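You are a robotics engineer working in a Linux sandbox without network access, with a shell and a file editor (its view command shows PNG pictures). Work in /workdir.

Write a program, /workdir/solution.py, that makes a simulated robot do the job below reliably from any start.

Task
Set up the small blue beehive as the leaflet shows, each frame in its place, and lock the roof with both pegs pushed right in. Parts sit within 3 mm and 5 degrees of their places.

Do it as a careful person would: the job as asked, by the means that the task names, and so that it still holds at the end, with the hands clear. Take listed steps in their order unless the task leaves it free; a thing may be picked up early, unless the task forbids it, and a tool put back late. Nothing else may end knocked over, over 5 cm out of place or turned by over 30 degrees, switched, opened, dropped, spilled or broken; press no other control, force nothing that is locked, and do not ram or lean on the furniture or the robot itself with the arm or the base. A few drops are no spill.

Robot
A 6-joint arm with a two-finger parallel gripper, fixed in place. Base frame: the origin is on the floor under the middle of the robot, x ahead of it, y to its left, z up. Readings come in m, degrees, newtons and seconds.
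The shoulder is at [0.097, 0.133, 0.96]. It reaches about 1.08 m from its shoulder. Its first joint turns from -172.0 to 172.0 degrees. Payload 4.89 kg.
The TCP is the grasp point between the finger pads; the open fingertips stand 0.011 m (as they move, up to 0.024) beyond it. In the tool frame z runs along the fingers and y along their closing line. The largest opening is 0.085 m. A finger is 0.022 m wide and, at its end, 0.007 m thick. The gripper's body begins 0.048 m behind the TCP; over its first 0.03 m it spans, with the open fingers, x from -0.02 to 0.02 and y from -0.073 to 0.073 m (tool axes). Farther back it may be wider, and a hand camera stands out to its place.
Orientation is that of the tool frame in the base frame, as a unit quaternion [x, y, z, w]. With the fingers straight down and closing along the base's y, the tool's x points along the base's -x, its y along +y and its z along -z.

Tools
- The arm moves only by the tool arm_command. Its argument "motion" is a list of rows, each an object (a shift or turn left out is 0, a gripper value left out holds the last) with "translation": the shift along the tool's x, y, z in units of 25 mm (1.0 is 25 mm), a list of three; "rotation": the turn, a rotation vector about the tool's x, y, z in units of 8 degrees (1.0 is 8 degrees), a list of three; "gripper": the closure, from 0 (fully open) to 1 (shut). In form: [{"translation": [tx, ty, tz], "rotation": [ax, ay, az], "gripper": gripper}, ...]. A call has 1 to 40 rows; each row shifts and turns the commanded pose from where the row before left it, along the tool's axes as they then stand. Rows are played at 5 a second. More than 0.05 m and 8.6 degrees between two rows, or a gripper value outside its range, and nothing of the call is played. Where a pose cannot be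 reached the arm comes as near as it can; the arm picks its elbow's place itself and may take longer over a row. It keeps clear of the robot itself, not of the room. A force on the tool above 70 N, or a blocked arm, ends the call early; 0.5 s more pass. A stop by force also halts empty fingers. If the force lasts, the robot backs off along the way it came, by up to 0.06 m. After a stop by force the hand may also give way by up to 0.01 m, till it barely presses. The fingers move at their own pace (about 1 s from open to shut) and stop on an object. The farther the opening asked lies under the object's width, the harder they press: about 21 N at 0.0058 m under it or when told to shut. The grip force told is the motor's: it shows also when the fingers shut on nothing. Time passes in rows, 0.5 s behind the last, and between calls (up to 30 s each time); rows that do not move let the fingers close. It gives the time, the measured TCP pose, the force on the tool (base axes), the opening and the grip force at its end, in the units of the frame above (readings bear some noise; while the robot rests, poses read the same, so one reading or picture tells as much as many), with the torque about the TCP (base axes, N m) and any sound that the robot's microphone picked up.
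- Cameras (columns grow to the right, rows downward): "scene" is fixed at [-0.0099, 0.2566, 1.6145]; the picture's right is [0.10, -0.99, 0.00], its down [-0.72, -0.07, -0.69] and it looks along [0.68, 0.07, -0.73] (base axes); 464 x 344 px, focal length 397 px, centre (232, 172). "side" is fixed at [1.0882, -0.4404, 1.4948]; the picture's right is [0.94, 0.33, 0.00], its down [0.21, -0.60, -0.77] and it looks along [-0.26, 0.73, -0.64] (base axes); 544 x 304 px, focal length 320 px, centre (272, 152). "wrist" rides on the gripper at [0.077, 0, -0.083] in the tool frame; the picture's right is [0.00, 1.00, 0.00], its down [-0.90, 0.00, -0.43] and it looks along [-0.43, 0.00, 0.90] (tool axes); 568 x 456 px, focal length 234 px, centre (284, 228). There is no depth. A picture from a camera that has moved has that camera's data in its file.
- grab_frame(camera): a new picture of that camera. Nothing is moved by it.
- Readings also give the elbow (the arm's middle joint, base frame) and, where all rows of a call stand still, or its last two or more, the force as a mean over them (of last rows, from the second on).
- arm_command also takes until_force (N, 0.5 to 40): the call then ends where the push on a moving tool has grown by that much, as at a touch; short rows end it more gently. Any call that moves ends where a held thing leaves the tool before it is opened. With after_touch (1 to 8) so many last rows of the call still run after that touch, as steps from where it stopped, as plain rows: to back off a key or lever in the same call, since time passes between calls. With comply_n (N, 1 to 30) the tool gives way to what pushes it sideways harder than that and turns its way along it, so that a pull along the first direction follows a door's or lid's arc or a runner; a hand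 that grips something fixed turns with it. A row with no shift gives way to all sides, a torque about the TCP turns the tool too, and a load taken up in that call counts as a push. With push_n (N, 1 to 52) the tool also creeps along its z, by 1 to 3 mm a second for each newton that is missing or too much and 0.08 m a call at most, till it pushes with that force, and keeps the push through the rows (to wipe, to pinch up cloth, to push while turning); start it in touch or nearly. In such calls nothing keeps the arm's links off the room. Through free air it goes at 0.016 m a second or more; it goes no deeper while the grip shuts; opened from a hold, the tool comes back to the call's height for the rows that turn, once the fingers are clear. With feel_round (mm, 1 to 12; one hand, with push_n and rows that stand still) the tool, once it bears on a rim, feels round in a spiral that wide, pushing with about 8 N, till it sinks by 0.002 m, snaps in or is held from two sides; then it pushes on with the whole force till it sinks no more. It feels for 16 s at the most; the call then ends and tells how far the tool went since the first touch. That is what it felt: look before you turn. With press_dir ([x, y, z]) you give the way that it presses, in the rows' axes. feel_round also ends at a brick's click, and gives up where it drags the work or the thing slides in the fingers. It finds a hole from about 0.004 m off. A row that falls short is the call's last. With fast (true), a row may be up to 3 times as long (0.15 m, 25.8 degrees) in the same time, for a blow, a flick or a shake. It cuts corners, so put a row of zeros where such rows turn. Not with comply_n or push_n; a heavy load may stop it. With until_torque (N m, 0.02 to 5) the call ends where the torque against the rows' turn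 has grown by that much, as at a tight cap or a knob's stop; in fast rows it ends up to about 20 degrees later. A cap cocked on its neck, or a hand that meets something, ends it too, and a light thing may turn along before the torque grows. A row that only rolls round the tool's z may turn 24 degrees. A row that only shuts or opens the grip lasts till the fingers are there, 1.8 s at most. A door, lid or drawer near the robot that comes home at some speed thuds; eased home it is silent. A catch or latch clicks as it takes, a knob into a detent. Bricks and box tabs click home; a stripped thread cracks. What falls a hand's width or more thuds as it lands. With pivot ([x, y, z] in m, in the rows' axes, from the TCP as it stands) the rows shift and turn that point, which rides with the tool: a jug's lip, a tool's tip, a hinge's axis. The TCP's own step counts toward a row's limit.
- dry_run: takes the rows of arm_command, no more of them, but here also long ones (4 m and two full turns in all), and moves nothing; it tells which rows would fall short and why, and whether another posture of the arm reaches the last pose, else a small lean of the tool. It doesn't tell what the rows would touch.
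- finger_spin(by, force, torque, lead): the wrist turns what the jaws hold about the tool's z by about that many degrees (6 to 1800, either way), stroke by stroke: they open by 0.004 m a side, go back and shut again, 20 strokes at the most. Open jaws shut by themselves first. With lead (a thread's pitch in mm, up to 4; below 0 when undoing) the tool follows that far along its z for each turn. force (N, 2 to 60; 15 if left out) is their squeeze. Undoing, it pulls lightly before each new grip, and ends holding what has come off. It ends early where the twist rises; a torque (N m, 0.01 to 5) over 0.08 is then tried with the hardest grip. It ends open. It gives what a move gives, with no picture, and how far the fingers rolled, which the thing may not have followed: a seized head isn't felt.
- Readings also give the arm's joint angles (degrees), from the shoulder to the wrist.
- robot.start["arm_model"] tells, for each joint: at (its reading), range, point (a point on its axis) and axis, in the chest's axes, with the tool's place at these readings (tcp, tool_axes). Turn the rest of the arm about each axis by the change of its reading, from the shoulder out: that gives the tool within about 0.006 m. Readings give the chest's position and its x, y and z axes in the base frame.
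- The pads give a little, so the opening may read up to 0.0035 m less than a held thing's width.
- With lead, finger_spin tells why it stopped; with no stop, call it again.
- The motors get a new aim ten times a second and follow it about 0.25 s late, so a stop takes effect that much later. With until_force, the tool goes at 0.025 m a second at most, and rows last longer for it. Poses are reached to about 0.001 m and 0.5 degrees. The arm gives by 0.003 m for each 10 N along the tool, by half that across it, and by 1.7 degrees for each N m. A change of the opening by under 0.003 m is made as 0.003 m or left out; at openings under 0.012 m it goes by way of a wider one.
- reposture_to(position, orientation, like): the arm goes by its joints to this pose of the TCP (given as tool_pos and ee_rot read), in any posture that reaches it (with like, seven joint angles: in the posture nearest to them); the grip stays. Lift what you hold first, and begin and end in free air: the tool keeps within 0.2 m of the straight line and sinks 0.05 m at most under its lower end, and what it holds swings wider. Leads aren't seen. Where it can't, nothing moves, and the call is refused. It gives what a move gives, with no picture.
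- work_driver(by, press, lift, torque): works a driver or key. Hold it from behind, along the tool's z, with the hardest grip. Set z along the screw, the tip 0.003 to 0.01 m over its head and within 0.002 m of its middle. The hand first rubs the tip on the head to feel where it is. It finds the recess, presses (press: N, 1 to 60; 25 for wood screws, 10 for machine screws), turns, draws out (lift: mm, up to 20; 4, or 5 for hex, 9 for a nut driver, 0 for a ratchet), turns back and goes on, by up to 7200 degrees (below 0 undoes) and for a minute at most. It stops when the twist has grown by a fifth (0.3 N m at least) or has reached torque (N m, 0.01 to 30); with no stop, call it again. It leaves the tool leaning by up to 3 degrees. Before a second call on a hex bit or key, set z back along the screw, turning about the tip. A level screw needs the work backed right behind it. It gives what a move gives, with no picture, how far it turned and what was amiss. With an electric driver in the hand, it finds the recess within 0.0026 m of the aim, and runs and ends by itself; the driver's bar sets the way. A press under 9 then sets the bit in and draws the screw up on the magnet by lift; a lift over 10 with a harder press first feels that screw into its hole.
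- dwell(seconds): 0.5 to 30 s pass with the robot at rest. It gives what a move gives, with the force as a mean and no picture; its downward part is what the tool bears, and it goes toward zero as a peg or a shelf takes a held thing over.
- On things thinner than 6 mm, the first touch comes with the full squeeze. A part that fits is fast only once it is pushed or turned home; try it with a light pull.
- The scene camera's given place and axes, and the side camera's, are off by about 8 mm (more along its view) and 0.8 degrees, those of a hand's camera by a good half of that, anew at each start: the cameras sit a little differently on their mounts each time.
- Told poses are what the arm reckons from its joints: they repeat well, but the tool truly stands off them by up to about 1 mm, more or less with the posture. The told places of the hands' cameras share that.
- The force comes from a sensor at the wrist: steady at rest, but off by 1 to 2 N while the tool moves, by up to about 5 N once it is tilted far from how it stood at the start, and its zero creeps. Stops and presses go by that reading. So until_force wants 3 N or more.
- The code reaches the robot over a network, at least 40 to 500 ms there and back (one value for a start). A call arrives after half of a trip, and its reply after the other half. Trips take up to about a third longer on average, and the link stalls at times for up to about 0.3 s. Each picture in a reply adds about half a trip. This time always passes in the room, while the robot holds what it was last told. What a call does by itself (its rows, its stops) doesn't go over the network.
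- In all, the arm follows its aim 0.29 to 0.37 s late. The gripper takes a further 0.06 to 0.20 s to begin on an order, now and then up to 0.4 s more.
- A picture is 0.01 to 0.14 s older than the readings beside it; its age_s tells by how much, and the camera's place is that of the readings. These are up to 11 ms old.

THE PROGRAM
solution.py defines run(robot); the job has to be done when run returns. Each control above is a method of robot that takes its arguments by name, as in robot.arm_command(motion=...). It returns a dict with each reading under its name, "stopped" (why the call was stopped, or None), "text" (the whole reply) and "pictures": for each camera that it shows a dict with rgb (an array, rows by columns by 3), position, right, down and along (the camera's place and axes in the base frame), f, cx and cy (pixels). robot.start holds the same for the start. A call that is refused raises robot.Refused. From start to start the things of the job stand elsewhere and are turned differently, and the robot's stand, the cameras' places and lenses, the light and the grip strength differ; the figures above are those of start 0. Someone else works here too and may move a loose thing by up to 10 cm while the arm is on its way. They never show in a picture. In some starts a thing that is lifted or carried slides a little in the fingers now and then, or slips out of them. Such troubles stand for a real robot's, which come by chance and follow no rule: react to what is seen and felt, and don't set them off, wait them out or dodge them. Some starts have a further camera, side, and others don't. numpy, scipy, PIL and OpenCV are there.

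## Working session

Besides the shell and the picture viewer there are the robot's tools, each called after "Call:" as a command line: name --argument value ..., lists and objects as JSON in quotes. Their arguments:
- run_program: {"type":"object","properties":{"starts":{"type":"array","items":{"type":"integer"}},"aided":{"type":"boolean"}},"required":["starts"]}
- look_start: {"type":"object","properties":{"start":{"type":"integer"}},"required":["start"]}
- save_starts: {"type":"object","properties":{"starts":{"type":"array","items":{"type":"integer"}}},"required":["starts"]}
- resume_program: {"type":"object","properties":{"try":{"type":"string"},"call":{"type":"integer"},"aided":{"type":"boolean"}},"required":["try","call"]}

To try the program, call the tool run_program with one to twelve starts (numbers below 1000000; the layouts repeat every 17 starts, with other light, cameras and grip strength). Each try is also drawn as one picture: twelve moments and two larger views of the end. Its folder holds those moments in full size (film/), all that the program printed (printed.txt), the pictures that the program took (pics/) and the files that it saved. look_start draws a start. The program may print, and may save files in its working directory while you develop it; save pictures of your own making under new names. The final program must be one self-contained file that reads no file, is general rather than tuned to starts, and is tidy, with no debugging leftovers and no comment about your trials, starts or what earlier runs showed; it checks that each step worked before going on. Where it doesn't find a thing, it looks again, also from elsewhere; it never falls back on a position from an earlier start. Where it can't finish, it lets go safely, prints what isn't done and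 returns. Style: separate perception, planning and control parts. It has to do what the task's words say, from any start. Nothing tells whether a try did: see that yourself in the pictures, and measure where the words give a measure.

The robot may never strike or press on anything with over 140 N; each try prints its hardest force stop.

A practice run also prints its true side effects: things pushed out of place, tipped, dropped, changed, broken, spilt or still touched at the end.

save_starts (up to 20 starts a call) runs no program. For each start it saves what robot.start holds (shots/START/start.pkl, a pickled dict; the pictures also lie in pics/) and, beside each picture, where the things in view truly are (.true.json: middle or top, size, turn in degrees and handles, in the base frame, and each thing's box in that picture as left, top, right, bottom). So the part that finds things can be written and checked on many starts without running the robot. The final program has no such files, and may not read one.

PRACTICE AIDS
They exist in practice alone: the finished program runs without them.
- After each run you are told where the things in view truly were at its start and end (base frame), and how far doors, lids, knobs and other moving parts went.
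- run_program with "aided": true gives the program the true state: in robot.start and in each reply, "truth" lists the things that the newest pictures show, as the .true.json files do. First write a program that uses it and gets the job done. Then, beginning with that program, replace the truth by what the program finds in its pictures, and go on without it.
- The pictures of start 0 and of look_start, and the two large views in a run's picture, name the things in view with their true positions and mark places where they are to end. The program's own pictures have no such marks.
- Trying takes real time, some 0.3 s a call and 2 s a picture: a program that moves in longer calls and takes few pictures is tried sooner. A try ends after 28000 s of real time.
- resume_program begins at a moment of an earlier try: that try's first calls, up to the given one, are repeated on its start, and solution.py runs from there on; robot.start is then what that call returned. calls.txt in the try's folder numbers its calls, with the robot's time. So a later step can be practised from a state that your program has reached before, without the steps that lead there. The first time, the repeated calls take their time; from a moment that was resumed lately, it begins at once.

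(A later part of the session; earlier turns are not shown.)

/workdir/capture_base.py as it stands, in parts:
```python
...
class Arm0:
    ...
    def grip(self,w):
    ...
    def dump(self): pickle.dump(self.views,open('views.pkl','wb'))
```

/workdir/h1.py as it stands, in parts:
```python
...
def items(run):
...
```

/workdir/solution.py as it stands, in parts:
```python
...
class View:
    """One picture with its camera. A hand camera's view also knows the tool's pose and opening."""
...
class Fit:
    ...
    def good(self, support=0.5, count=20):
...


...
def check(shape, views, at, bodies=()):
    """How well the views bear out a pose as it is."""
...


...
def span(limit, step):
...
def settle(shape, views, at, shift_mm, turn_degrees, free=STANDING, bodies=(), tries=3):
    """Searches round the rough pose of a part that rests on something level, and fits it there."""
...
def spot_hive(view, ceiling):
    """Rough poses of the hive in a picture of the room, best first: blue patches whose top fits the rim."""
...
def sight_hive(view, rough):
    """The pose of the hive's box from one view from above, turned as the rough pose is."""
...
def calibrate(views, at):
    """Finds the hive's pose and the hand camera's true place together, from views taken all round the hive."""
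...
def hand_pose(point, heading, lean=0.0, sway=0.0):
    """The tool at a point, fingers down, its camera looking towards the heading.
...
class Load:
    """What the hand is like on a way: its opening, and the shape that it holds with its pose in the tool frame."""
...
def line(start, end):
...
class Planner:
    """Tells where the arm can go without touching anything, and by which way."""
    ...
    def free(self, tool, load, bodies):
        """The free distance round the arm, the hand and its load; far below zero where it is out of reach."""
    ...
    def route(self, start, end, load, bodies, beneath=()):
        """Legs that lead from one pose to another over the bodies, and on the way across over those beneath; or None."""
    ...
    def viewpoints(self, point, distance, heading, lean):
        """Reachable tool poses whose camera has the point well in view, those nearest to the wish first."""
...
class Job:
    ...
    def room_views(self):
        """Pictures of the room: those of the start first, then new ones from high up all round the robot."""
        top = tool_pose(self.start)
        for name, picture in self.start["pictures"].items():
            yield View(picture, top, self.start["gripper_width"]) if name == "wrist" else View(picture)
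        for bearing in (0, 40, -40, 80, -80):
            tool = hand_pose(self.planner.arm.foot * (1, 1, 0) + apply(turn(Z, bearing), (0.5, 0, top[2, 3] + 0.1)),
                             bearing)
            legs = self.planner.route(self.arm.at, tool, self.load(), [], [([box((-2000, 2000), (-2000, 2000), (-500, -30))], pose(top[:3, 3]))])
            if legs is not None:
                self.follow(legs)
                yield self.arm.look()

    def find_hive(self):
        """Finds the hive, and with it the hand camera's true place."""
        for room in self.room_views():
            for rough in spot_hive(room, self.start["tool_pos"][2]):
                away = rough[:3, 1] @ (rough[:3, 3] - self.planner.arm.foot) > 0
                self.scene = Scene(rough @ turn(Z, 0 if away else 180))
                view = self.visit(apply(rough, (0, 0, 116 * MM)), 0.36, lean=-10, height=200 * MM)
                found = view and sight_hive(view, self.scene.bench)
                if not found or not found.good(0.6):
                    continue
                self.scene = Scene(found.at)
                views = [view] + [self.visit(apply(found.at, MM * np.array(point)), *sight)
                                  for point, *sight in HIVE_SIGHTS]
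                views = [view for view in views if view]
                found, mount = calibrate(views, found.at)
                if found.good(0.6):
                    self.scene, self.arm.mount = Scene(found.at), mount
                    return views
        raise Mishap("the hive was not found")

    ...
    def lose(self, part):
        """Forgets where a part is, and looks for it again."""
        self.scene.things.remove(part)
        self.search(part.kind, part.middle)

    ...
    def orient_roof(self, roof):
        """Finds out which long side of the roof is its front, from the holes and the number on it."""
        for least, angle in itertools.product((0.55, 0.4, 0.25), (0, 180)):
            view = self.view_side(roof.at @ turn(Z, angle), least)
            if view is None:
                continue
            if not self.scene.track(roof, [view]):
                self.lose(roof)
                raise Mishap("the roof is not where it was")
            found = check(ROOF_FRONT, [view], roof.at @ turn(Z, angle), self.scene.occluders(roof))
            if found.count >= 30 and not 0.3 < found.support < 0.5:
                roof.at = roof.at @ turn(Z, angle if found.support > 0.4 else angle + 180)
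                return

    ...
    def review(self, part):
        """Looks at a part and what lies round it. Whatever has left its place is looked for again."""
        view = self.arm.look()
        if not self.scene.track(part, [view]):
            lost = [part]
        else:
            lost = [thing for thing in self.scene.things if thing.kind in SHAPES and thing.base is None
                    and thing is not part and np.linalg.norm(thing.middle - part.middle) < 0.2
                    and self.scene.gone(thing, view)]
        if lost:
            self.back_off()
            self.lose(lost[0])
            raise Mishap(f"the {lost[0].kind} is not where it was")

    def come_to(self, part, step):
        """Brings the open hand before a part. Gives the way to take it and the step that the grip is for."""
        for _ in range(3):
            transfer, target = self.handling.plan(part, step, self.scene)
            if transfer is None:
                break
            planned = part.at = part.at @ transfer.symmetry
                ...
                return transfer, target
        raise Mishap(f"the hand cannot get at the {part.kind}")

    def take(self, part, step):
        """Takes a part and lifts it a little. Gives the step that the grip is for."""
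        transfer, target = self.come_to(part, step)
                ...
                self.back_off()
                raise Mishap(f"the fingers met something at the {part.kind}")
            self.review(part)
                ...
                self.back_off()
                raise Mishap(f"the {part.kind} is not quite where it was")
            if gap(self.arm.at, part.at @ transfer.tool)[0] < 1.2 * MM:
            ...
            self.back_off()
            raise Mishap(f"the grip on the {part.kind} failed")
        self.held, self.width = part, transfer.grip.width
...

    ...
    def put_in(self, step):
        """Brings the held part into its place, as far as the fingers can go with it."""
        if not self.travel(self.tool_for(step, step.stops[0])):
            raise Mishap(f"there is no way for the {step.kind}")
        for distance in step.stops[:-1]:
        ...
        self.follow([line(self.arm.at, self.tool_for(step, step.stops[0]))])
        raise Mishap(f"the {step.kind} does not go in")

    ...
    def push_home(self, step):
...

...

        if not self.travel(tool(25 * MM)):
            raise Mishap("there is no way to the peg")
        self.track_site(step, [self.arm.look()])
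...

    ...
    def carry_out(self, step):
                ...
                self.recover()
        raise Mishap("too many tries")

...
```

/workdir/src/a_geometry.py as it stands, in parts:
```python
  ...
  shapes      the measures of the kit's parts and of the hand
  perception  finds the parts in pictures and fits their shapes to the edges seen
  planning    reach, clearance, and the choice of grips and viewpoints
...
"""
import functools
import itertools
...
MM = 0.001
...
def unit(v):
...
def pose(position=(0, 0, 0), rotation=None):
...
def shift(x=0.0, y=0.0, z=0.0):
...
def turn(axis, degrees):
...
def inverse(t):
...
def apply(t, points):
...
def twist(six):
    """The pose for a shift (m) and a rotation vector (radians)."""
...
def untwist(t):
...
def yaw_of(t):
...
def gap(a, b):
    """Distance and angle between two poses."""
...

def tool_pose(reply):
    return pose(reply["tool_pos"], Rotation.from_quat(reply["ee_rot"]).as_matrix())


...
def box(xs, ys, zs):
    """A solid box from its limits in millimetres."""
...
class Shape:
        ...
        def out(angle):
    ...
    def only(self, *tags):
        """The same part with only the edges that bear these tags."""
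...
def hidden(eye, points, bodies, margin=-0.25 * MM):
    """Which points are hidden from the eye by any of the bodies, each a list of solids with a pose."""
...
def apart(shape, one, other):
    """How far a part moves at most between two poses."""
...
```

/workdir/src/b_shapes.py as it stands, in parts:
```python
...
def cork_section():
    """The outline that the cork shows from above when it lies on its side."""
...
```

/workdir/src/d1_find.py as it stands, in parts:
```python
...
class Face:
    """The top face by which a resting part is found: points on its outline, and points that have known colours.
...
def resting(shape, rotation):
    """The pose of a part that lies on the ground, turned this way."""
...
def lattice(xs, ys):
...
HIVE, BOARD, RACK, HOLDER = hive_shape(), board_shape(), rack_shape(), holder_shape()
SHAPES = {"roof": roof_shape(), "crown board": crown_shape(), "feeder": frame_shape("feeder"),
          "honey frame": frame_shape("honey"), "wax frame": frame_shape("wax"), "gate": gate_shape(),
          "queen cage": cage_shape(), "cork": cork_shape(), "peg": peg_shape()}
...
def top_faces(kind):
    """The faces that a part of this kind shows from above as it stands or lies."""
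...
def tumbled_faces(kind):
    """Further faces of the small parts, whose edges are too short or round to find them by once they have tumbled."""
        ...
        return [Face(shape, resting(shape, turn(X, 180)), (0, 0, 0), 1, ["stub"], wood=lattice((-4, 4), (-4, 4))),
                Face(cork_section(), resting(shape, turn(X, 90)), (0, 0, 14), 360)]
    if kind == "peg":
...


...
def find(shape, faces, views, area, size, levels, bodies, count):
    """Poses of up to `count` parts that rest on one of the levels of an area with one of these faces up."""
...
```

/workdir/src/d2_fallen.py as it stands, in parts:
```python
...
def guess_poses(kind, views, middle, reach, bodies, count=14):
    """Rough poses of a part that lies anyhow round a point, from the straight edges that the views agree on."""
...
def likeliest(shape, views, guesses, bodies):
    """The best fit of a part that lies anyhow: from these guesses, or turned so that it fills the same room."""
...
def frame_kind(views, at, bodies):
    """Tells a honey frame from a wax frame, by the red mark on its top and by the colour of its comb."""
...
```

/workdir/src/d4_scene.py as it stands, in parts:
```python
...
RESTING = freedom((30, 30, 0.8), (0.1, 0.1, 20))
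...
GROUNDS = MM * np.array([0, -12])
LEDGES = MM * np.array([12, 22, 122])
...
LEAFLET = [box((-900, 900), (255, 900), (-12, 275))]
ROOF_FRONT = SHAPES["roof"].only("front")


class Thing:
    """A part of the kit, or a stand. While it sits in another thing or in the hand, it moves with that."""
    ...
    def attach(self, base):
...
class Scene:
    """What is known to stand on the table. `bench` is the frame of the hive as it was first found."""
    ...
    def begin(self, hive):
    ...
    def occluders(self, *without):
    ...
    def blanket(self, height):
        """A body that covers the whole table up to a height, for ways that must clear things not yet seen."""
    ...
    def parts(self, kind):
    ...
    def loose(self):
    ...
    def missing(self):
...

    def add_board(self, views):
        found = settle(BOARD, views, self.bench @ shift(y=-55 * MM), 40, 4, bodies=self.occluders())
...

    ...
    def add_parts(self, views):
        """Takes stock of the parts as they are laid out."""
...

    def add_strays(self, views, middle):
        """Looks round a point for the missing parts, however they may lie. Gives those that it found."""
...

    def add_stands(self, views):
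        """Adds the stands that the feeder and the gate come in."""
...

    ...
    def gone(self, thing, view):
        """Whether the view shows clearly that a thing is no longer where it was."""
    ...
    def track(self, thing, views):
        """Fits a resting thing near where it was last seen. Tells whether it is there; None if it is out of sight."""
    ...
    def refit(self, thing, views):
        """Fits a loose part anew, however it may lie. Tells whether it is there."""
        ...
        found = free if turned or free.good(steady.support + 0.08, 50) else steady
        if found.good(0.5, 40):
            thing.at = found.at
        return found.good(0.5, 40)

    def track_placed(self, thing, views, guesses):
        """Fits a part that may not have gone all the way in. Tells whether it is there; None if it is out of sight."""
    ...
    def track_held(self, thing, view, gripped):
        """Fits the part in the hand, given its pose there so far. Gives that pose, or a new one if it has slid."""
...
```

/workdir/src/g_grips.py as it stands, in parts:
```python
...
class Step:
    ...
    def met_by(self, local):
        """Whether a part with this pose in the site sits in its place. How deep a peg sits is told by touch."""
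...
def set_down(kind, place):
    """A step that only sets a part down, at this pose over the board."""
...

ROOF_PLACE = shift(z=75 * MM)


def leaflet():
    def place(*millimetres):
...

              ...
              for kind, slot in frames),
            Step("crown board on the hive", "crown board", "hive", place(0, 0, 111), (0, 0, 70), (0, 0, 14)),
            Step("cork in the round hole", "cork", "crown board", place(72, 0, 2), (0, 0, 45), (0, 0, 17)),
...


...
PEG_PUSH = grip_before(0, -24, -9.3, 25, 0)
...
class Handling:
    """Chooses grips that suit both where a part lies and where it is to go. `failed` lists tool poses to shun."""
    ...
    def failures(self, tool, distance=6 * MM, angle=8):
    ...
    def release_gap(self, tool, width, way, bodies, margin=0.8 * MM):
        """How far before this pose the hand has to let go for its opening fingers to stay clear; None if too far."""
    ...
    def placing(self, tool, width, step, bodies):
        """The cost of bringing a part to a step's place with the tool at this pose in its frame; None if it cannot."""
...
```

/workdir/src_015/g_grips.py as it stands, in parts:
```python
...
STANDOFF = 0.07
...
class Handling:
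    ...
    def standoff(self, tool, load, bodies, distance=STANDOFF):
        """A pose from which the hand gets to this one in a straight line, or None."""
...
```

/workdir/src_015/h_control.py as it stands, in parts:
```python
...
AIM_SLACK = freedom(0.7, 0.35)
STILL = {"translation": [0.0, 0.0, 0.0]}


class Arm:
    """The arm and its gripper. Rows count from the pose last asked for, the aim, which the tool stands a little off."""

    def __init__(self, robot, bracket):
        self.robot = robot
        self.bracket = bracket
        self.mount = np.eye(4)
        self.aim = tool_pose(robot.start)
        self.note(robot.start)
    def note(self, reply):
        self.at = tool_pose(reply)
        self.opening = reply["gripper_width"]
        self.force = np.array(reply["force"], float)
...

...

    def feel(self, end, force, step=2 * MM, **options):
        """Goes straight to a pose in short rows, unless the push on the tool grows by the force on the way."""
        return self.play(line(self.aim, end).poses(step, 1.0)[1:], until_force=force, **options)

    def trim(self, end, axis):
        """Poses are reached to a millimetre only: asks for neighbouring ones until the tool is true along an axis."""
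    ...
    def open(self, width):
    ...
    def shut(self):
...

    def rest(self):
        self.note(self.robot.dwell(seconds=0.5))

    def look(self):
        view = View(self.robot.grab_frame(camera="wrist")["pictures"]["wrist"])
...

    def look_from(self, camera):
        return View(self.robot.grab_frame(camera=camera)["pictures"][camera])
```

View /workdir/v/a.png

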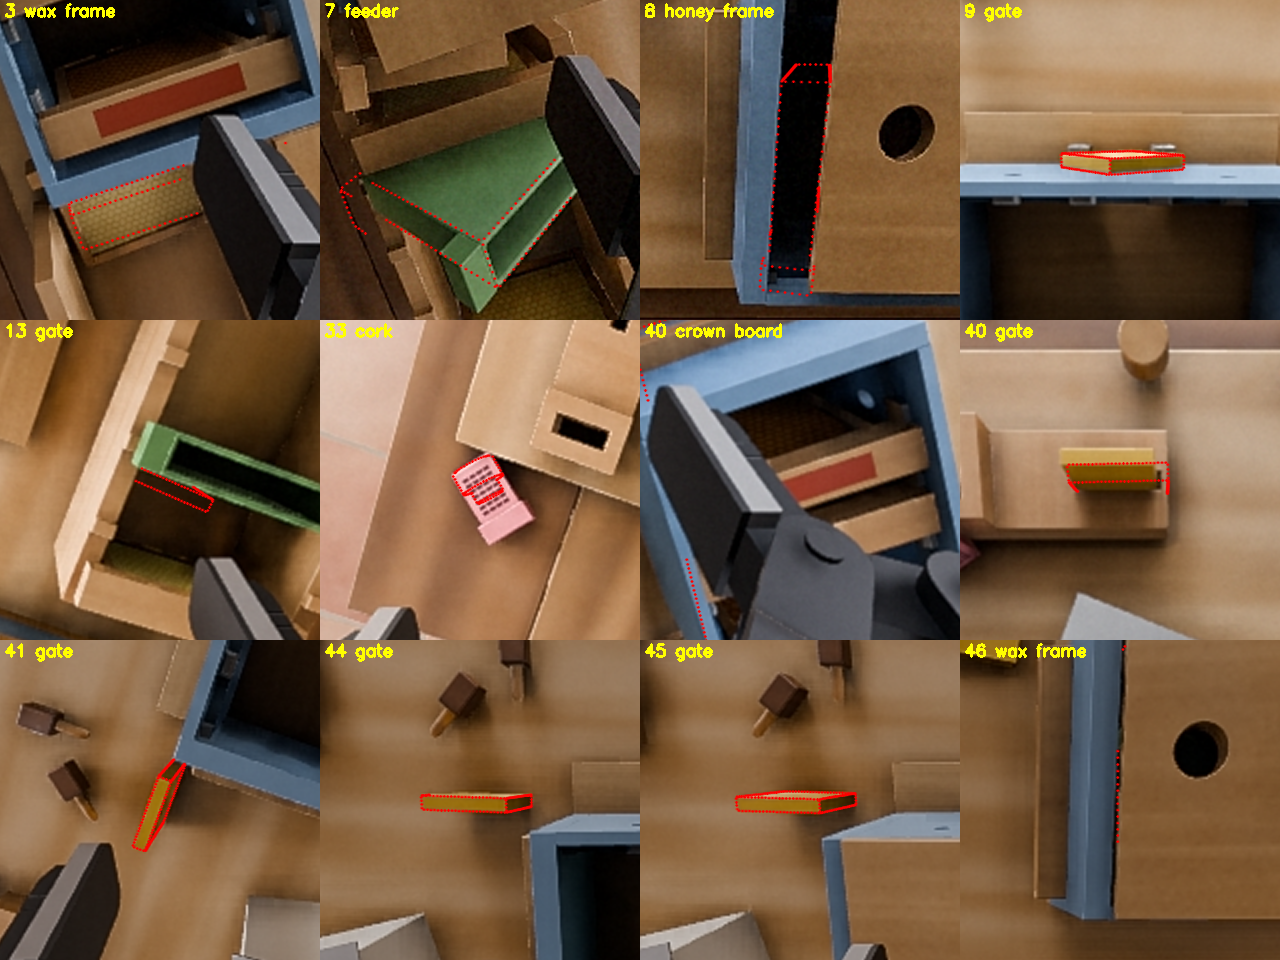

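```bash
cd /workdir; python - <<'E'
def sub(p,a,b):
    s=open(p).read(); assert a in s,(p,a); open(p,'w').write(s.replace(a,b,1))
sub('src/d1_find.py','''Face(cork_section(), resting(shape, turn(X, 90)), (0, 0, 14), 360)]''','''Face(cork_section(), resting(shape, turn(X, 90)), (0, 0, 14), 360, wood=lattice((-5, 0, 5), (-5, 0, 8)))]''')
p='src/d4_scene.py'
s=open(p).read(); a=s.index('    def add_strays('); b=s.index('    def add_stands(')
s=s[:a]+'''    def stray(self, kind, views, middle):
        """A missing part that these views of a point seem to show, however it may lie; or None."""
        small, shape = tumbled_faces(kind), SHAPES[kind]
        level = self.find(kind, top_faces(kind) + small, views, middle, (0.44, 0.44),
                          [*GROUNDS, *LEDGES] if small else GROUNDS)
        guesses = [] if small else guess_poses(kind, views, middle, 0.25, self.bodies())
        best = likeliest(shape, views, level + guesses, self.occluders())
        if best.good(0.6, 100):
            level = [at for at in level if apart(shape, at, best.at) < 4 * MM] or [best.at]
        if level and (not kind.endswith("frame") or frame_kind(views, level[0], self.occluders()) == kind):
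            return Thing(kind, shape, level[0])
        return None

'''+s[b:]
s=s.replace('''        if found.good(0.5, 40):
            thing.at = found.at
        return found.good(0.5, 40)
''','''        there = found.good(0.55 if found.at[2, 2] > 0.999 else 0.67, 40)
        if there:
            thing.at = found.at
        return there
''')
s=s.replace('''    def add_board(self, views):''','''    def site(self, step):
        """The pose of the thing that takes a step's part. A peg goes through the roof and the hive: for it, the
        pose is shifted sideways so that the place lies between their two holes."""
        at = self.parts(step.site)[0].at
        if step.site != "roof":
            return at
        hole = step.place[:3, 3]
        return at @ shift(x=(apply(inverse(at) @ self.hive.at @ ROOF_PLACE, hole) - hole)[0] / 2)

    def add_board(self, views):''')
s=s.replace('''ROOF_FRONT = SHAPES["roof"].only("front")
''','''ROOF_FRONT = SHAPES["roof"].only("front")
ROOF_PLACE = shift(z=75 * MM)
''')
open(p,'w').write(s)
sub('src/g_grips.py','''ROOF_PLACE = shift(z=75 * MM)


''','')
p='src/h_control.py'
s=open(p).read(); s=s.replace('''    def rest(self):
        self.note(self.robot.dwell(seconds=0.5))

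''','').replace('''

    def look_from(self, camera):
        return View(self.robot.grab_frame(camera=camera)["pictures"][camera])''','').replace('''force, step=2 * MM, **options):''','force, step=2 * MM):').replace('until_force=force, **options)','until_force=force)')
s=s.replace('''STILL = {"translation": [0.0, 0.0, 0.0]}
''','''STILL = {"translation": [0.0, 0.0, 0.0]}
TALLEST = 125 * MM


class Mishap(Exception):
    """Something went otherwise than planned, and may be tried again."""


class DeadEnd(Exception):
    """The job cannot be finished."""
''')
s=s.rstrip()+'''


class Mover:
    """Moves the hand, and the part that it holds, by free ways among the things that are known."""

    def __init__(self, arm, planner, scene):
        self.arm, self.planner, self.scene = arm, planner, scene
        self.held, self.width = None, 0.0

    def load(self):
        return Load(self.arm.opening) if self.held is None else Load(self.width, self.held.shape, self.held.local)

    def holds(self):
        return self.held is not None and self.arm.opening > self.width - 5 * MM

    def check_hold(self):
        if self.held is not None and not self.holds():
            raise Mishap(f"the {self.held.kind} slipped out")

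    def follow(self, legs):
        arrived = self.arm.follow(legs, self.held is not None)
        self.check_hold()
        if not arrived:
            raise Mishap("the arm did not get through")

    def feel(self, tool, force, step):
        """Goes straight towards a pose until something is touched. Tells how far the tool is still from it."""
        self.arm.feel(tool, force, step)
        self.check_hold()
        return gap(self.arm.at, tool)[0]

    def travel(self, tool, unseen=()):
        """Goes to a pose by a free way, if possible high over the table. Tells whether there was a way."""
        bodies = [*self.scene.bodies(self.held), *unseen]
        for beneath in ([self.scene.blanket(TALLEST)], [])[self.held is not None:]:
            legs = self.planner.route(self.arm.at, tool, self.load(), bodies, beneath)
            if legs is not None:
                self.follow(legs)
                return True
        return False

    def visit(self, point, distance, heading=0, lean=-15, height=TALLEST, shows=None):
        """A view of a point, taken from above everything of this height; None if there is no place for it."""
        unseen = [self.scene.blanket(height)]
        for tool in self.planner.viewpoints(point, distance, yaw_of(self.scene.bench) + 90 + heading, lean):
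            if (self.planner.free(tool, self.load(), self.scene.bodies(self.held) + unseen) > 15 * MM
                    and (shows is None or shows((tool @ self.planner.bracket)[:3, 3])) and self.travel(tool, unseen)):
                return self.arm.look()
        return None

    def back_off(self):
        """Draws the empty hand back from what it is at."""
        start = self.planner.standoff(self.arm.at, self.load(), self.scene.bodies())
        self.follow([line(self.arm.at, self.arm.at @ shift(z=-STANDOFF / 2) if start is None else start)])

    def release(self):
        """Opens the fingers a little. Gives the part that they held."""
        part, self.held = self.held, None
        part.attach(None)
        self.arm.open(self.width + 4 * MM)
        return part
'''
open(p,'w').write(s)
E
cat > src/i_job.py <<'E'
# ======================================================================================
# The job: looking for things
# ======================================================================================

HIVE_SIGHTS = [((0, 0, 116), 0.2, 0, -15), ((0, 0, 116), 0.2, -60, 5), ((0, 0, 116), 0.2, -130, -10),
               ((0, -40, 90), 0.25, 0, 25), ((0, 0, 116), 0.2, 60, 5), ((0, 0, 116), 0.2, 130, -10)]
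SURVEY = [(-350, 70, 60), (-200, 70, 60), (-330, -120, 0), (-120, -120, 0), (80, -120, 0), (260, -120, 0),
          (420, -100, 0), (350, 70, 60), (200, 90, 60)]
SEARCH = [(x, y, 50) for x in span(440, 220) for y in (-140, 90)]
ROUND_SIGHTS = [((0, 0), 0), ((-60, 40), 70), ((60, 40), -70), ((0, -80), 0), ((0, 70), 150)]
HIGHEST = 205 * MM


class Scout:
    """Takes the hand camera round to find things, and keeps the scene up to date."""

    def __init__(self, mover, start):
        self.mover, self.start = mover, start
        self.arm, self.planner, self.scene = mover.arm, mover.planner, mover.scene

    def room_views(self):
        """Pictures of the room: those of the start first, then new ones from high up all round the robot."""
        top = tool_pose(self.start)
        for name, picture in self.start["pictures"].items():
            yield View(picture, top, self.start["gripper_width"]) if name == "wrist" else View(picture)
        below = [([box((-2000, 2000), (-2000, 2000), (-500, -30))], pose(top[:3, 3]))]
        for bearing in (0, 40, -40, 80, -80):
            point = self.planner.arm.foot * (1, 1, 0) + apply(turn(Z, bearing), (0.5, 0, top[2, 3] + 0.1))
            legs = self.planner.route(self.arm.at, hand_pose(point, bearing), self.mover.load(), [], below)
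            if legs is not None:
                self.mover.follow(legs)
                yield self.arm.look()

    def find_hive(self):
        """Finds the hive, and with it the hand camera's true place. Gives the views taken of it."""
        for room in self.room_views():
            for rough in spot_hive(room, self.start["tool_pos"][2]):
                away = rough[:3, 1] @ (rough[:3, 3] - self.planner.arm.foot) > 0
                self.scene.begin(rough @ turn(Z, 0 if away else 180))
                view = self.mover.visit(apply(rough, (0, 0, 116 * MM)), 0.36, lean=-10, height=HIGHEST)
                found = view and sight_hive(view, self.scene.bench)
                if not found or not found.good(0.6):
                    continue
                self.scene.begin(found.at)
                views = [view, *filter(None, (self.mover.visit(apply(found.at, MM * np.array(point)), *sight)
                                              for point, *sight in HIVE_SIGHTS))]
                found, mount = calibrate(views, found.at)
                if found.good(0.6):
                    self.scene.begin(found.at)
                    self.arm.mount = mount
                    return views
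        raise DeadEnd("the hive was not found")

    def survey(self):
        """Finds the hive, looks over the whole board and takes stock of the parts."""
        views = self.find_hive()
        views += filter(None, (self.mover.visit(apply(self.scene.bench, MM * np.array(spot)), 0.29) for spot in SURVEY))
        self.scene.add_board(views)
        self.scene.add_parts(views)
        for kind in self.scene.missing():
            self.search(kind, self.scene.hive.middle)
        self.scene.add_stands(views)

    def inspect(self, point):
        """Close views of a point from three sides."""
        return list(filter(None, (self.mover.visit(point, 0.21, heading, lean, 50 * MM)
                                  for heading, lean in ((0, 20), (70, 5), (-70, 5)))))

    def view_side(self, at, marks, least):
        """A view of marks on the side of a part that faces along its -y, if there is one so square on."""
        marks, bodies, ahead = apply(at, marks), self.scene.occluders(), at[:3, 1]

        def shows(eye):
            return np.mean((unit(marks - eye) @ ahead) * ~hidden(eye, marks, bodies)) > least

        heading = np.degrees(np.arctan2(ahead[1], ahead[0])) - yaw_of(self.scene.bench) - 90
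        return self.mover.visit(marks.mean(0), 0.27, heading, 20, shows=shows)

    def confirm(self, part, views=()):
        """Looks closely at a loose part and fits it anew. If it is not there, it is forgotten."""
        views = [*views, *self.inspect(part.middle)]
        if part.kind == "gate":
            face = part.shape.points[part.shape.points[:, 1] < -3 * MM]
            sides = (self.view_side(part.at @ turn(Z, angle), face, least)
                     for least, angle in itertools.product((0.6, 0.4), (0, 180)))
            views += itertools.islice(filter(None, sides), 1)
        if not self.scene.refit(part, views):
            self.scene.things.remove(part)

    def look_round(self, point, turned):
        """Looks at a point from all round, and takes note of the parts that have left it or come there."""
        point = apply(self.scene.bench, (*apply(inverse(self.scene.bench), point)[:2], 50 * MM))
        views = list(filter(None, (self.mover.visit(point + self.scene.bench[:3, :2] @ offset * MM, 0.29,
                                                    heading + turned, height=HIGHEST)
                                   for offset, heading in ROUND_SIGHTS)))
        for part in self.scene.loose():
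            if any(self.scene.gone(part, view) for view in views[:1]) and self.scene.track(part, views) is False:
                self.scene.things.remove(part)
        for kind in self.scene.missing() if len(views) > 2 else ():
            part = self.scene.stray(kind, views, point)
            if part is not None:
                self.scene.things.append(part)
                self.confirm(part, views)

    def search(self, kind, near, turns=(0,)):
        """Looks for the missing parts of a kind round a point, then all over the table, the nearest spots first."""
        spots = sorted(apply(self.scene.bench, MM * np.array(SEARCH)), key=lambda spot: np.linalg.norm(spot - near))
        for turned, spot in itertools.product(turns, [near, *spots]):
            if kind in self.scene.missing():
                self.look_round(spot, turned)

    def lose(self, part):
        """Forgets where a part is, and looks for it again."""
        if part in self.scene.things:
            self.scene.things.remove(part)
        self.search(part.kind, part.middle)

    def examine(self, part):
        """Makes sure of where a loose part is, and looks for it if it is not there."""
        self.confirm(part)
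        self.search(part.kind, part.middle)

    def view_front(self, at, least):
        """A view of the side of the roof that is its front if it has this pose."""
        return self.view_side(at, ROOF_FRONT.points[::3], least)

    def orient_roof(self, roof):
        """Finds out which long side of the roof is its front, from the holes and the number on it."""
        for least, angle in itertools.product((0.55, 0.4, 0.25), (0, 180)):
            view = self.view_front(roof.at @ turn(Z, angle), least)
            if view is None:
                continue
            if not self.scene.track(roof, [view]):
                self.examine(roof)
                raise Mishap("the roof is not where it was")
            found = check(ROOF_FRONT, [view], roof.at @ turn(Z, angle), self.scene.occluders(roof))
            if found.count >= 30 and not 0.3 < found.support < 0.5:
                roof.at = roof.at @ turn(Z, angle if found.support > 0.4 else angle + 180)
                return

    def track_site(self, step, views):
        """Fits the thing that takes a step's part, and the thing that this sits on."""
        site = self.scene.parts(step.site)[0]
        for thing in (site.base, site) if step.site != "board" else ():
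            if thing is not None:
                self.scene.track(thing, views)

    def check_hive(self):
        """Takes close views of the hive and fits it anew, also if it has been pushed aside. Gives the views."""
        hive = self.scene.hive
        views = self.inspect(apply(hive.at, HIVE.top))
        if self.scene.track(hive, views) is False:
            moved = settle(HIVE, views, hive.at, 100, 30, RESTING, self.scene.occluders(hive))
            if moved.good(0.65, 200):
                hive.at = moved.at
        return views

    def sits(self, part, step, views):
        """Whether the views show a part in its place; None if it is out of sight. Raises LookupError if it is gone."""
        site = self.scene.parts(step.site)[0]
        guesses = [site.at @ pose(-MM * short * step.way) @ step.rest for short in (0, 5, 10, 16)]
        seen = self.scene.track_placed(part, views, guesses)
        return seen and step.met_by(inverse(site.at) @ part.at)


# ======================================================================================
# The job: taking parts and putting them in
# ======================================================================================

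NUDGES = [(0, 0, 0), (0, 0, 0), (1, 0, 0), (-1, 0, 0), (0, 1, 0), (0, -1, 0), (0, 0, 1), (0, 0, -1),
          (2, 0, 0), (-2, 0, 0)]


class Fitter:
    """Takes parts and puts them in their places, checking each move by sight and by touch."""

    def __init__(self, mover, scout):
        self.mover, self.scout = mover, scout
        self.arm, self.planner, self.scene = mover.arm, mover.planner, mover.scene
        self.handling = Handling(self.planner, self.scene)
        self.gripped, self.origin, self.trail = None, None, []

    def review(self, part):
        """Looks at a part and what lies round it. Whatever has left its place is looked for again."""
        view = self.arm.look()
        lost = [part] if self.scene.track(part, [view]) is False else [
            thing for thing in self.scene.loose()
            if thing is not part and np.linalg.norm(thing.middle - part.middle) < 0.2 and self.scene.gone(thing, view)]
        if lost:
            self.mover.back_off()
            self.scout.lose(lost[0])
            raise Mishap(f"the {lost[0].kind} is not where it was")

    def come_to(self, part, step):
        """Brings the open hand before a part. Gives the way to take it and the step that the grip is for."""
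        for _ in range(3):
            plan = self.handling.plan(part, step)
            if plan is None:
                break
            transfer, target = plan
            planned = part.at = part.at @ transfer.symmetry
            before = self.planner.standoff(planned @ transfer.tool, Load(transfer.opening), self.scene.bodies(part))
            if not self.mover.travel(before):
                self.handling.failed.append(planned @ transfer.tool)
                continue
            self.arm.open(transfer.opening)
            self.review(part)
            if part.kind == "cork":
                part.at = min((part.at @ turn(Z, angle) for angle in span(30, 1)), key=lambda at: gap(at, planned)[1])
            distance, angle = gap(planned @ transfer.tool, part.at @ transfer.tool)
            if distance < 4 * MM and angle < 5:
                self.mover.follow([line(self.arm.at, part.at @ inverse(planned) @ self.arm.at)])
                return transfer, target
        self.handling.failed.append(pose(part.middle))
        self.scout.examine(part)
        raise Mishap(f"the hand cannot get at the {part.kind}")

    def close_in(self, part, transfer):
        """Puts the fingers round a part and shuts them. Tells what went wrong, if anything."""
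        for _ in range(2):
            aim = part.at @ transfer.tool
            if self.mover.feel(aim, 5, 4 * MM) > 2.5 * MM:
                return f"the fingers met something at the {part.kind}"
            self.review(part)
            if gap(aim, part.at @ transfer.tool)[0] > 3 * MM:
                return f"the {part.kind} is not quite where it was"
            if gap(self.arm.at, part.at @ transfer.tool)[0] < 1.2 * MM:
                break
        self.arm.shut()
        if not -5 * MM < self.arm.opening - transfer.grip.width < 2.5 * MM:
            self.arm.open(transfer.opening)
            return f"the grip on the {part.kind} failed"
        return None

    def take(self, part, step):
        """Takes a part and lifts it a little. Gives the step that the grip is for."""
        transfer, target = self.come_to(part, step)
        trouble = self.close_in(part, transfer)
        if trouble:
            self.handling.failed.append(part.at @ transfer.tool)
            self.mover.back_off()
            self.scout.examine(part)
            raise Mishap(trouble)
        off = untwist(inverse(part.at @ transfer.tool) @ self.arm.at) * (1, 0, 1, 0, 1, 0)
        self.origin, self.trail = part.at, []
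        self.mover.held, self.mover.width = part, transfer.grip.width
        part.base, part.local = self.arm, inverse(transfer.grip.tool @ twist(off))
        self.gripped = part.local
        self.mover.feel(shift(z=12 * MM) @ self.arm.at, 14, 3 * MM)
        return target

    def tool_for(self, step, local):
        """Where the tool is when the held part has this pose in the step's site."""
        return self.scene.site(step) @ local @ inverse(self.mover.held.local)

    def line_up(self, step, stop):
        """Holds the part at a stop before its place, by what the camera sees of both."""
        for _ in range(3):
            aim = self.tool_for(step, stop)
            if gap(self.arm.aim, aim)[0] > 1 * MM and self.mover.feel(aim, 8, 5 * MM) > 3 * MM:
                raise Mishap(f"the {step.kind} met something on its way")
            view = self.arm.look()
            self.gripped = self.scene.track_held(self.mover.held, view, self.gripped)
            self.scout.track_site(step, [view])
            if gap(aim, self.tool_for(step, stop))[0] < 2 * MM:
                break

    def slide_in(self, step, ahead, aside, twisted):
        """One go at moving the part from the last stop into its place, nudged by so many millimetres off the true
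        line. It goes on until it is felt to arrive, or as far as the fingers can. Tells whether it got there."""
        part, side = self.mover.held, self.arm.at[:3, 1]
        way = self.scene.site(step)[:3, :3] @ step.way
        early = self.handling.release_gap(self.tool_for(step, step.place), self.mover.width, way,
                                          self.scene.bodies(part))
        if early is None:
            early = self.handling.release_gap(self.tool_for(step, step.place), self.mover.width, way,
                                              self.scene.bodies(part), -0.7 * MM)
        if early is None:
            raise Mishap(f"the {step.kind} has shifted too far in the fingers")
        middle = pose(part.middle)
        nudge = (pose(MM * (ahead * np.cross(side, way) + aside * side)) @ middle
                 @ turn(way, np.degrees(twisted * 1.5 * MM / max(part.shape.radius, 0.05))) @ inverse(middle))
        self.mover.feel(nudge @ self.tool_for(step, step.stops[-1]), 8, 3 * MM)
        self.mover.feel(nudge @ self.tool_for(step, step.before(early or -6 * MM)), 6 if step.site == "roof" else 4,
                        1.5 * MM)
        short = (self.tool_for(step, step.before(early)) - self.arm.at)[:3, 3] @ way
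        if short > (6 * MM if step.site == "board" else 2.2 * MM):
            self.mover.follow([line(self.arm.at, self.tool_for(step, step.stops[-1]))])
            return False
        if early:
            self.arm.trim(self.tool_for(step, step.before(early)), side)
        return True

    def put_in(self, step):
        """Brings the held part into its place, as far as the fingers can go with it."""
        if not self.mover.travel(self.tool_for(step, step.stops[0])):
            raise Mishap(f"there is no way for the {step.kind}")
        for stop in step.stops:
            self.line_up(step, stop)
            self.trail.append(self.arm.at)
        for number, nudge in enumerate(NUDGES):
            if number:
                self.line_up(step, step.stops[-1])
            if self.slide_in(step, *nudge):
                return
        raise Mishap(f"the {step.kind} does not go in")

    def let_go(self, step):
        """Lets go of the part where the step has brought it, and draws back. Gives the part if it sits in its place."""
        part, site = self.mover.release(), self.scene.parts(step.site)[0]
        part.at = site.at @ step.rest
        self.mover.back_off()
        views = [self.arm.look()]
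        if step.site == "board":
            if not self.scene.track(part, views):
                self.scout.examine(part)
            return None
        part.attach(site)
        if part.kind == "roof":
            views += filter(None, [self.scout.view_front(part.at, 0.4)])
        self.scout.track_site(step, views)
        if not self.scout.sits(part, step, views):
            views += self.scout.inspect(apply(part.at, part.shape.top))
            self.scout.track_site(step, views)
            if not self.scout.sits(part, step, views):
                part.attach(None)
                self.scout.examine(part)
                raise Mishap(f"the {part.kind} does not sit right")
        if part.kind == "roof" and check(ROOF_FRONT, views, part.at).support < 0.3:
            part.attach(None)
            part.at = part.at @ turn(Z, 180)
            raise Mishap("the roof is on back to front")
        return part

    def put_back(self):
        """Sets the held part down: on a free stretch of the board, or where it was taken from."""
        part, bodies = self.mover.held, self.scene.bodies(self.mover.held)
        while self.trail:
            self.mover.feel(self.trail.pop(), 15, 5 * MM)
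        back = [set_down(part.kind, inverse(self.scene.parts("board")[0].at) @ self.origin)]
        spots = [(self.handling.placing(inverse(part.local), self.mover.width, spot, bodies), spot)
                 for spot in self.handling.spots(part)]
        spots = [spot for _, spot in sorted((pair for pair in spots if pair[0] is not None), key=lambda pair: pair[0])]
        for spot in back + spots if self.origin[2, 2] > 0.999 and part.kind != "gate" else spots + back:
            if self.mover.travel(self.tool_for(spot, spot.stops[0])):
                self.put_in(spot)
                self.let_go(spot)
                return

    def empty_hand(self):
        """After a mishap: puts back what is still held, and looks for what has slipped out."""
        try:
            if self.mover.holds():
                self.put_back()
        except Mishap as mishap:
            print(f"while putting it back: {mishap}")
        if self.mover.holds():
            self.arm.feel(shift(z=-self.arm.at[2, 3] + self.scene.bench[2, 3]) @ self.arm.at, 4, 4 * MM)
        if self.mover.held is not None:
            part = self.mover.release()
            self.scene.things.remove(part)
            self.mover.back_off()
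            self.scout.lose(part)

    def push_home(self, step):
        """Pushes a peg right in with the shut fingers. Tells whether it was felt to be in."""
        def tool(distance):
            return self.scene.parts("roof")[0].at @ step.before(distance) @ PEG_PUSH.tool

        self.arm.shut()
        if not self.mover.travel(tool(25 * MM)):
            raise Mishap("there is no way to the peg")
        self.scout.track_site(step, [self.arm.look()])
        self.mover.feel(tool(-3 * MM), 4, 1.5 * MM)
        short = (tool(0) - self.arm.at)[:3, 3] @ self.scene.parts("roof")[0].at[:3, 1]
        self.mover.follow([line(self.arm.at, tool(25 * MM))])
        return short < 1.5 * MM


# ======================================================================================
# The job: the leaflet's steps in their order
# ======================================================================================

MOST_MISHAPS, MOST_GOES = 7, 14


class Job:
    def __init__(self, robot):
        planner, self.scene = Planner(robot.start), Scene()
        self.mover = Mover(Arm(robot, planner.bracket), planner, self.scene)
        self.scout = Scout(self.mover, robot.start)
        self.fitter = Fitter(self.mover, self.scout)
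        self.steps = leaflet()
        self.goes, self.mishaps = collections.Counter(), collections.Counter()

    def choose(self, step):
        """The loose part for a step. Of two alike, it is the one that has given less trouble, else the nearer one."""
        self.scout.search(step.kind, self.scene.hive.middle, (35, -35))
        if step.kind in self.scene.missing():
            raise DeadEnd(f"the {step.kind} was not found")
        return min((part for part in self.scene.loose() if part.kind == step.kind),
                   key=lambda part: self.fitter.handling.failures(pose(part.middle), 60 * MM, 181)
                   + np.linalg.norm(part.middle - self.scene.hive.middle))

    def found_in_place(self, step):
        """A loose part that has come to sit in the step's place already, or None."""
        site = self.scene.parts(step.site)[0]
        for part in self.scene.loose():
            if part.kind == step.kind and step.met_by(inverse(site.at) @ part.at):
                part.attach(site)
                return part
        return None

    def recheck(self, steps, views):
        """Makes sure that the parts of these steps still sit in their places. Those that do not are to be done again."""
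        for step in steps:
            if self.scout.sits(step.part, step, views) is False:
                part, step.part = step.part, None
                part.attach(None)
                self.scout.examine(part)
                step.part = self.found_in_place(step)
        if not all(step.part for step in steps):
            raise Mishap("an earlier part has left its place")

    def carry_out(self, step):
        """One go at a step. Before the crown board or the roof covers other parts, those are checked once more."""
        covered = {"crown board": self.steps[:6], "roof": self.steps[6:9]}.get(step.kind)
        if covered:
            self.recheck(covered, self.scout.check_hive())
        elif self.mishaps[step] > 1 and step.site == "hive":
            self.scout.check_hive()
        part = self.choose(step)
        if part.kind == "roof":
            self.scout.orient_roof(part)
        step.part = self.found_in_place(step)
        if step.part is None:
            target = self.fitter.take(part, step)
            self.fitter.put_in(target)
            step.part = self.fitter.let_go(target)

    def lock(self):
        """Pushes both pegs right in, and looks at the finished hive once more."""
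        for step in self.steps[-2:]:
            if not any(self.fitter.push_home(step) for _ in range(3)):
                raise Mishap(f"{step.name}: it does not go right in")
        roof = self.scene.parts("roof")[0]
        views = list(filter(None, [self.mover.visit(apply(roof.at, (0, -75 * MM, 0)), 0.25, 0, 25)]))
        self.scout.track_site(self.steps[-1], views)
        self.recheck(self.steps[-2:], views)

    def work(self):
        self.scout.survey()
        while True:
            step = next((step for step in self.steps if step.part is None), None)
            self.goes[step] += 1
            if self.goes[step] > MOST_GOES or self.mishaps[step] > MOST_MISHAPS:
                raise DeadEnd("too many tries")
            try:
                if step is None:
                    return self.lock()
                self.carry_out(step)
            except Mishap as mishap:
                print(f"{step.name if step else 'locking'}: {mishap}")
                self.mishaps[step] += 1
                self.fitter.empty_hand()

    def run(self):
        try:
            self.work()
            print("the hive is set up and locked")
        except (DeadEnd, Mishap) as trouble:
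            undone = [step.name for step in self.steps if step.part is None] or ["pegs pushed right in"]
            print(f"gave up ({trouble}); not done: {', '.join(undone)}")
        if self.scene.hive is not None:
            self.mover.visit(self.scene.hive.middle, 0.4, lean=10)


def run(robot):
    Job(robot).run()
E
sed -i 's/^import functools/import collections\nimport functools/' src/a_geometry.py
cat > dbg.py <<'E'


# ---- development wrapper (not part of the final program)
import pickle, time, traceback
LOG=[]; VIEWS=[]; TRUTH={}
def log(*a): LOG.append(' '.join(str(x) for x in a))
def s6(t):
    d=untwist(t); return '['+' '.join('%.1f'%x for x in np.r_[d[:3]*1000,np.degrees(d[3:])])+']'
class Spy:
    def __init__(self,robot): self.r=robot; self.start=robot.start; self.n=0; self.clock=0; self.last=None
    def __getattr__(self,name):
        def call(**k):
            r=getattr(self.r,name)(**k); self.n+=1; self.last=r; self.clock=r.get('clock',self.clock)
            if name=='arm_command' and (r.get('stopped') or 'sound' in r or 'heard' in r.get('text','')):
                log(f'   #{self.n} stopped={r.get("stopped")} F={np.round(r["force"],1)} M={np.round(r["moment"],2)} w={r["gripper_width"]}',{k:r[k] for k in r if 'sound' in k or 'heard' in k})
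            return r
        return call
def wrap_method(cls,name,before=None,after=None):
    f=getattr(cls,name)
    def g(self,*a,**k):
        c=before(self,*a,**k) if before else None
        r=f(self,*a,**k)
        if after: after(self,c,r,*a,**k)
        return r
    setattr(cls,name,g)
LASTFIT=[]
_fit=fit
def fit(*a,**k):
    r=_fit(*a,**k)
    if isinstance(r,Fit): LASTFIT.append(r)
    return r
def fits_text():
    t=' '.join(f'{f.support:.2f}/{f.count}' for f in LASTFIT[:9]); LASTFIT.clear(); return t
def _look(self,c,v):
    v.number=len(VIEWS)
    things=[(t.kind,t.at) for t in JOB.scene.things]
    VIEWS.append(dict(pic=self.robot.last['pictures']['wrist'],tool=v.tool,opening=v.opening,mount=self.mount,truth=self.robot.last.get('truth'),things=things,call=self.robot.n,tag=''))
wrap_method(Arm,'look',after=_look)
def _pre(self,thing,*a,**k): LASTFIT.clear(); return thing.at
def _vn(v): return [x.number for x in v] if isinstance(v,list) else v.number
for _n in ('track','track_held','track_placed','refit'):
    wrap_method(Scene,_n,_pre,lambda self,c,r,thing,v,*a,_n=_n: log(f'   {_n} {thing.kind} v{_vn(v)} {r if not isinstance(r,np.ndarray) else "firm" if r is a[0] else "SLID "+s6(inverse(a[0])@r)} d={s6(inverse(c)@thing.at)}',fits_text()))
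wrap_method(Scene,'gone',_pre,lambda self,c,r,thing,v: log(f'   gone {thing.kind} v{v.number}',fits_text()) if r else None)
wrap_method(Scene,'add_parts',lambda self,*a: list(self.things),lambda self,c,r,*a: log('   found',[(t.kind,s6(inverse(self.bench)@t.at)) for t in self.things if t not in c],'missing',self.missing()))
wrap_method(Scene,'stray',after=lambda self,c,r,kind,v,m: log(f'   stray {kind} v{_vn(v)} near',(apply(inverse(self.bench),m)[:2]*1000).round(),r and f'{(apply(inverse(self.bench),r.middle)*1000).round()} tilt {np.degrees(np.arccos(min(1,r.at[2,2]))):.0f}'))
wrap_method(Arm,'feel',after=lambda self,c,r,end,*a,**k: log(f'   #{self.robot.n} feel {r} left={s6(inverse(self.at)@end)} F={self.force.round(1)} M={self.moment.round(2)}') if not r or a[0]!=8 else None)
wrap_method(Arm,'follow',after=lambda self,c,r,legs,*a: log(f'   #{self.robot.n} follow {r} left={s6(inverse(self.at)@legs[-1].along(1))}') if not r or VERBOSE else None)
wrap_method(Arm,'trim',after=lambda self,c,r,end,axis: log(f'   #{self.robot.n} trim left={s6(inverse(self.at)@end)}'))
wrap_method(Arm,'shut',after=lambda self,c,r: log(f'   #{self.robot.n} shut {self.opening*1000:.1f}'))
wrap_method(Job,'carry_out',before=lambda self,step: log(f'== {step.name} #{self.mover.arm.robot.n} t={self.mover.arm.robot.clock:.0f}'))
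wrap_method(Job,'lock',before=lambda self: log(f'== lock #{self.mover.arm.robot.n} t={self.mover.arm.robot.clock:.0f}'))
wrap_method(Handling,'plan',after=lambda self,c,r,part,step: log('   plan',r and f'{r[1].name} z{r[1].place[2,2]:.1f} cost {r[0].cost:.1f} w{r[0].grip.width*1000:.0f} open{r[0].opening*1000:.0f} at {s6(inverse(self.scene.bench)@part.at)}'))
wrap_method(Fitter,'let_go',before=lambda self,step: self.mover.held,after=lambda self,c,r,step: log(f'   let_go {r is not None} off={s6(inverse(self.scene.parts(step.site)[0].at@step.place)@c.at)}'))
wrap_method(Fitter,'slide_in',after=lambda self,c,r,step,*n: log(f'   slide_in {step.kind} {n} FAILED') if not r else None)
wrap_method(Fitter,'push_home',after=lambda self,c,r,step: log(f'   push {r}'))
wrap_method(Fitter,'empty_hand',before=lambda self: log(f'   recover held={self.mover.held.kind} holds={self.mover.holds()} part',(apply(inverse(self.scene.bench),self.mover.held.middle)*1000).round()) if self.mover.held else None)
_print=print
def print(*a):
    log('!!',*a); _print(*a)
VERBOSE=False
def run(robot):
    global JOB
    JOB=Job(Spy(robot)); t=time.time()
    try: JOB.run()
    except Exception: print(traceback.format_exc()[-900:])
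    _print('real %.0fs cpu %.0fs'%(time.time()-t,time.process_time()))
    open('log.txt','w').write('\n'.join(LOG)+'\n')
    pickle.dump(dict(views=VIEWS,hive=JOB.scene.bench,mount=JOB.mover.arm.mount),open('views.pkl','wb'))
E
python build.py d; python -m pyflakes solution.py 2>&1 | head; df -h . | tail -1; du -sh runs
```

```text
python3.13: No module named pyflakes
/dev/vda        252G  5.9G   76G   8% /
4.3G	runs
```

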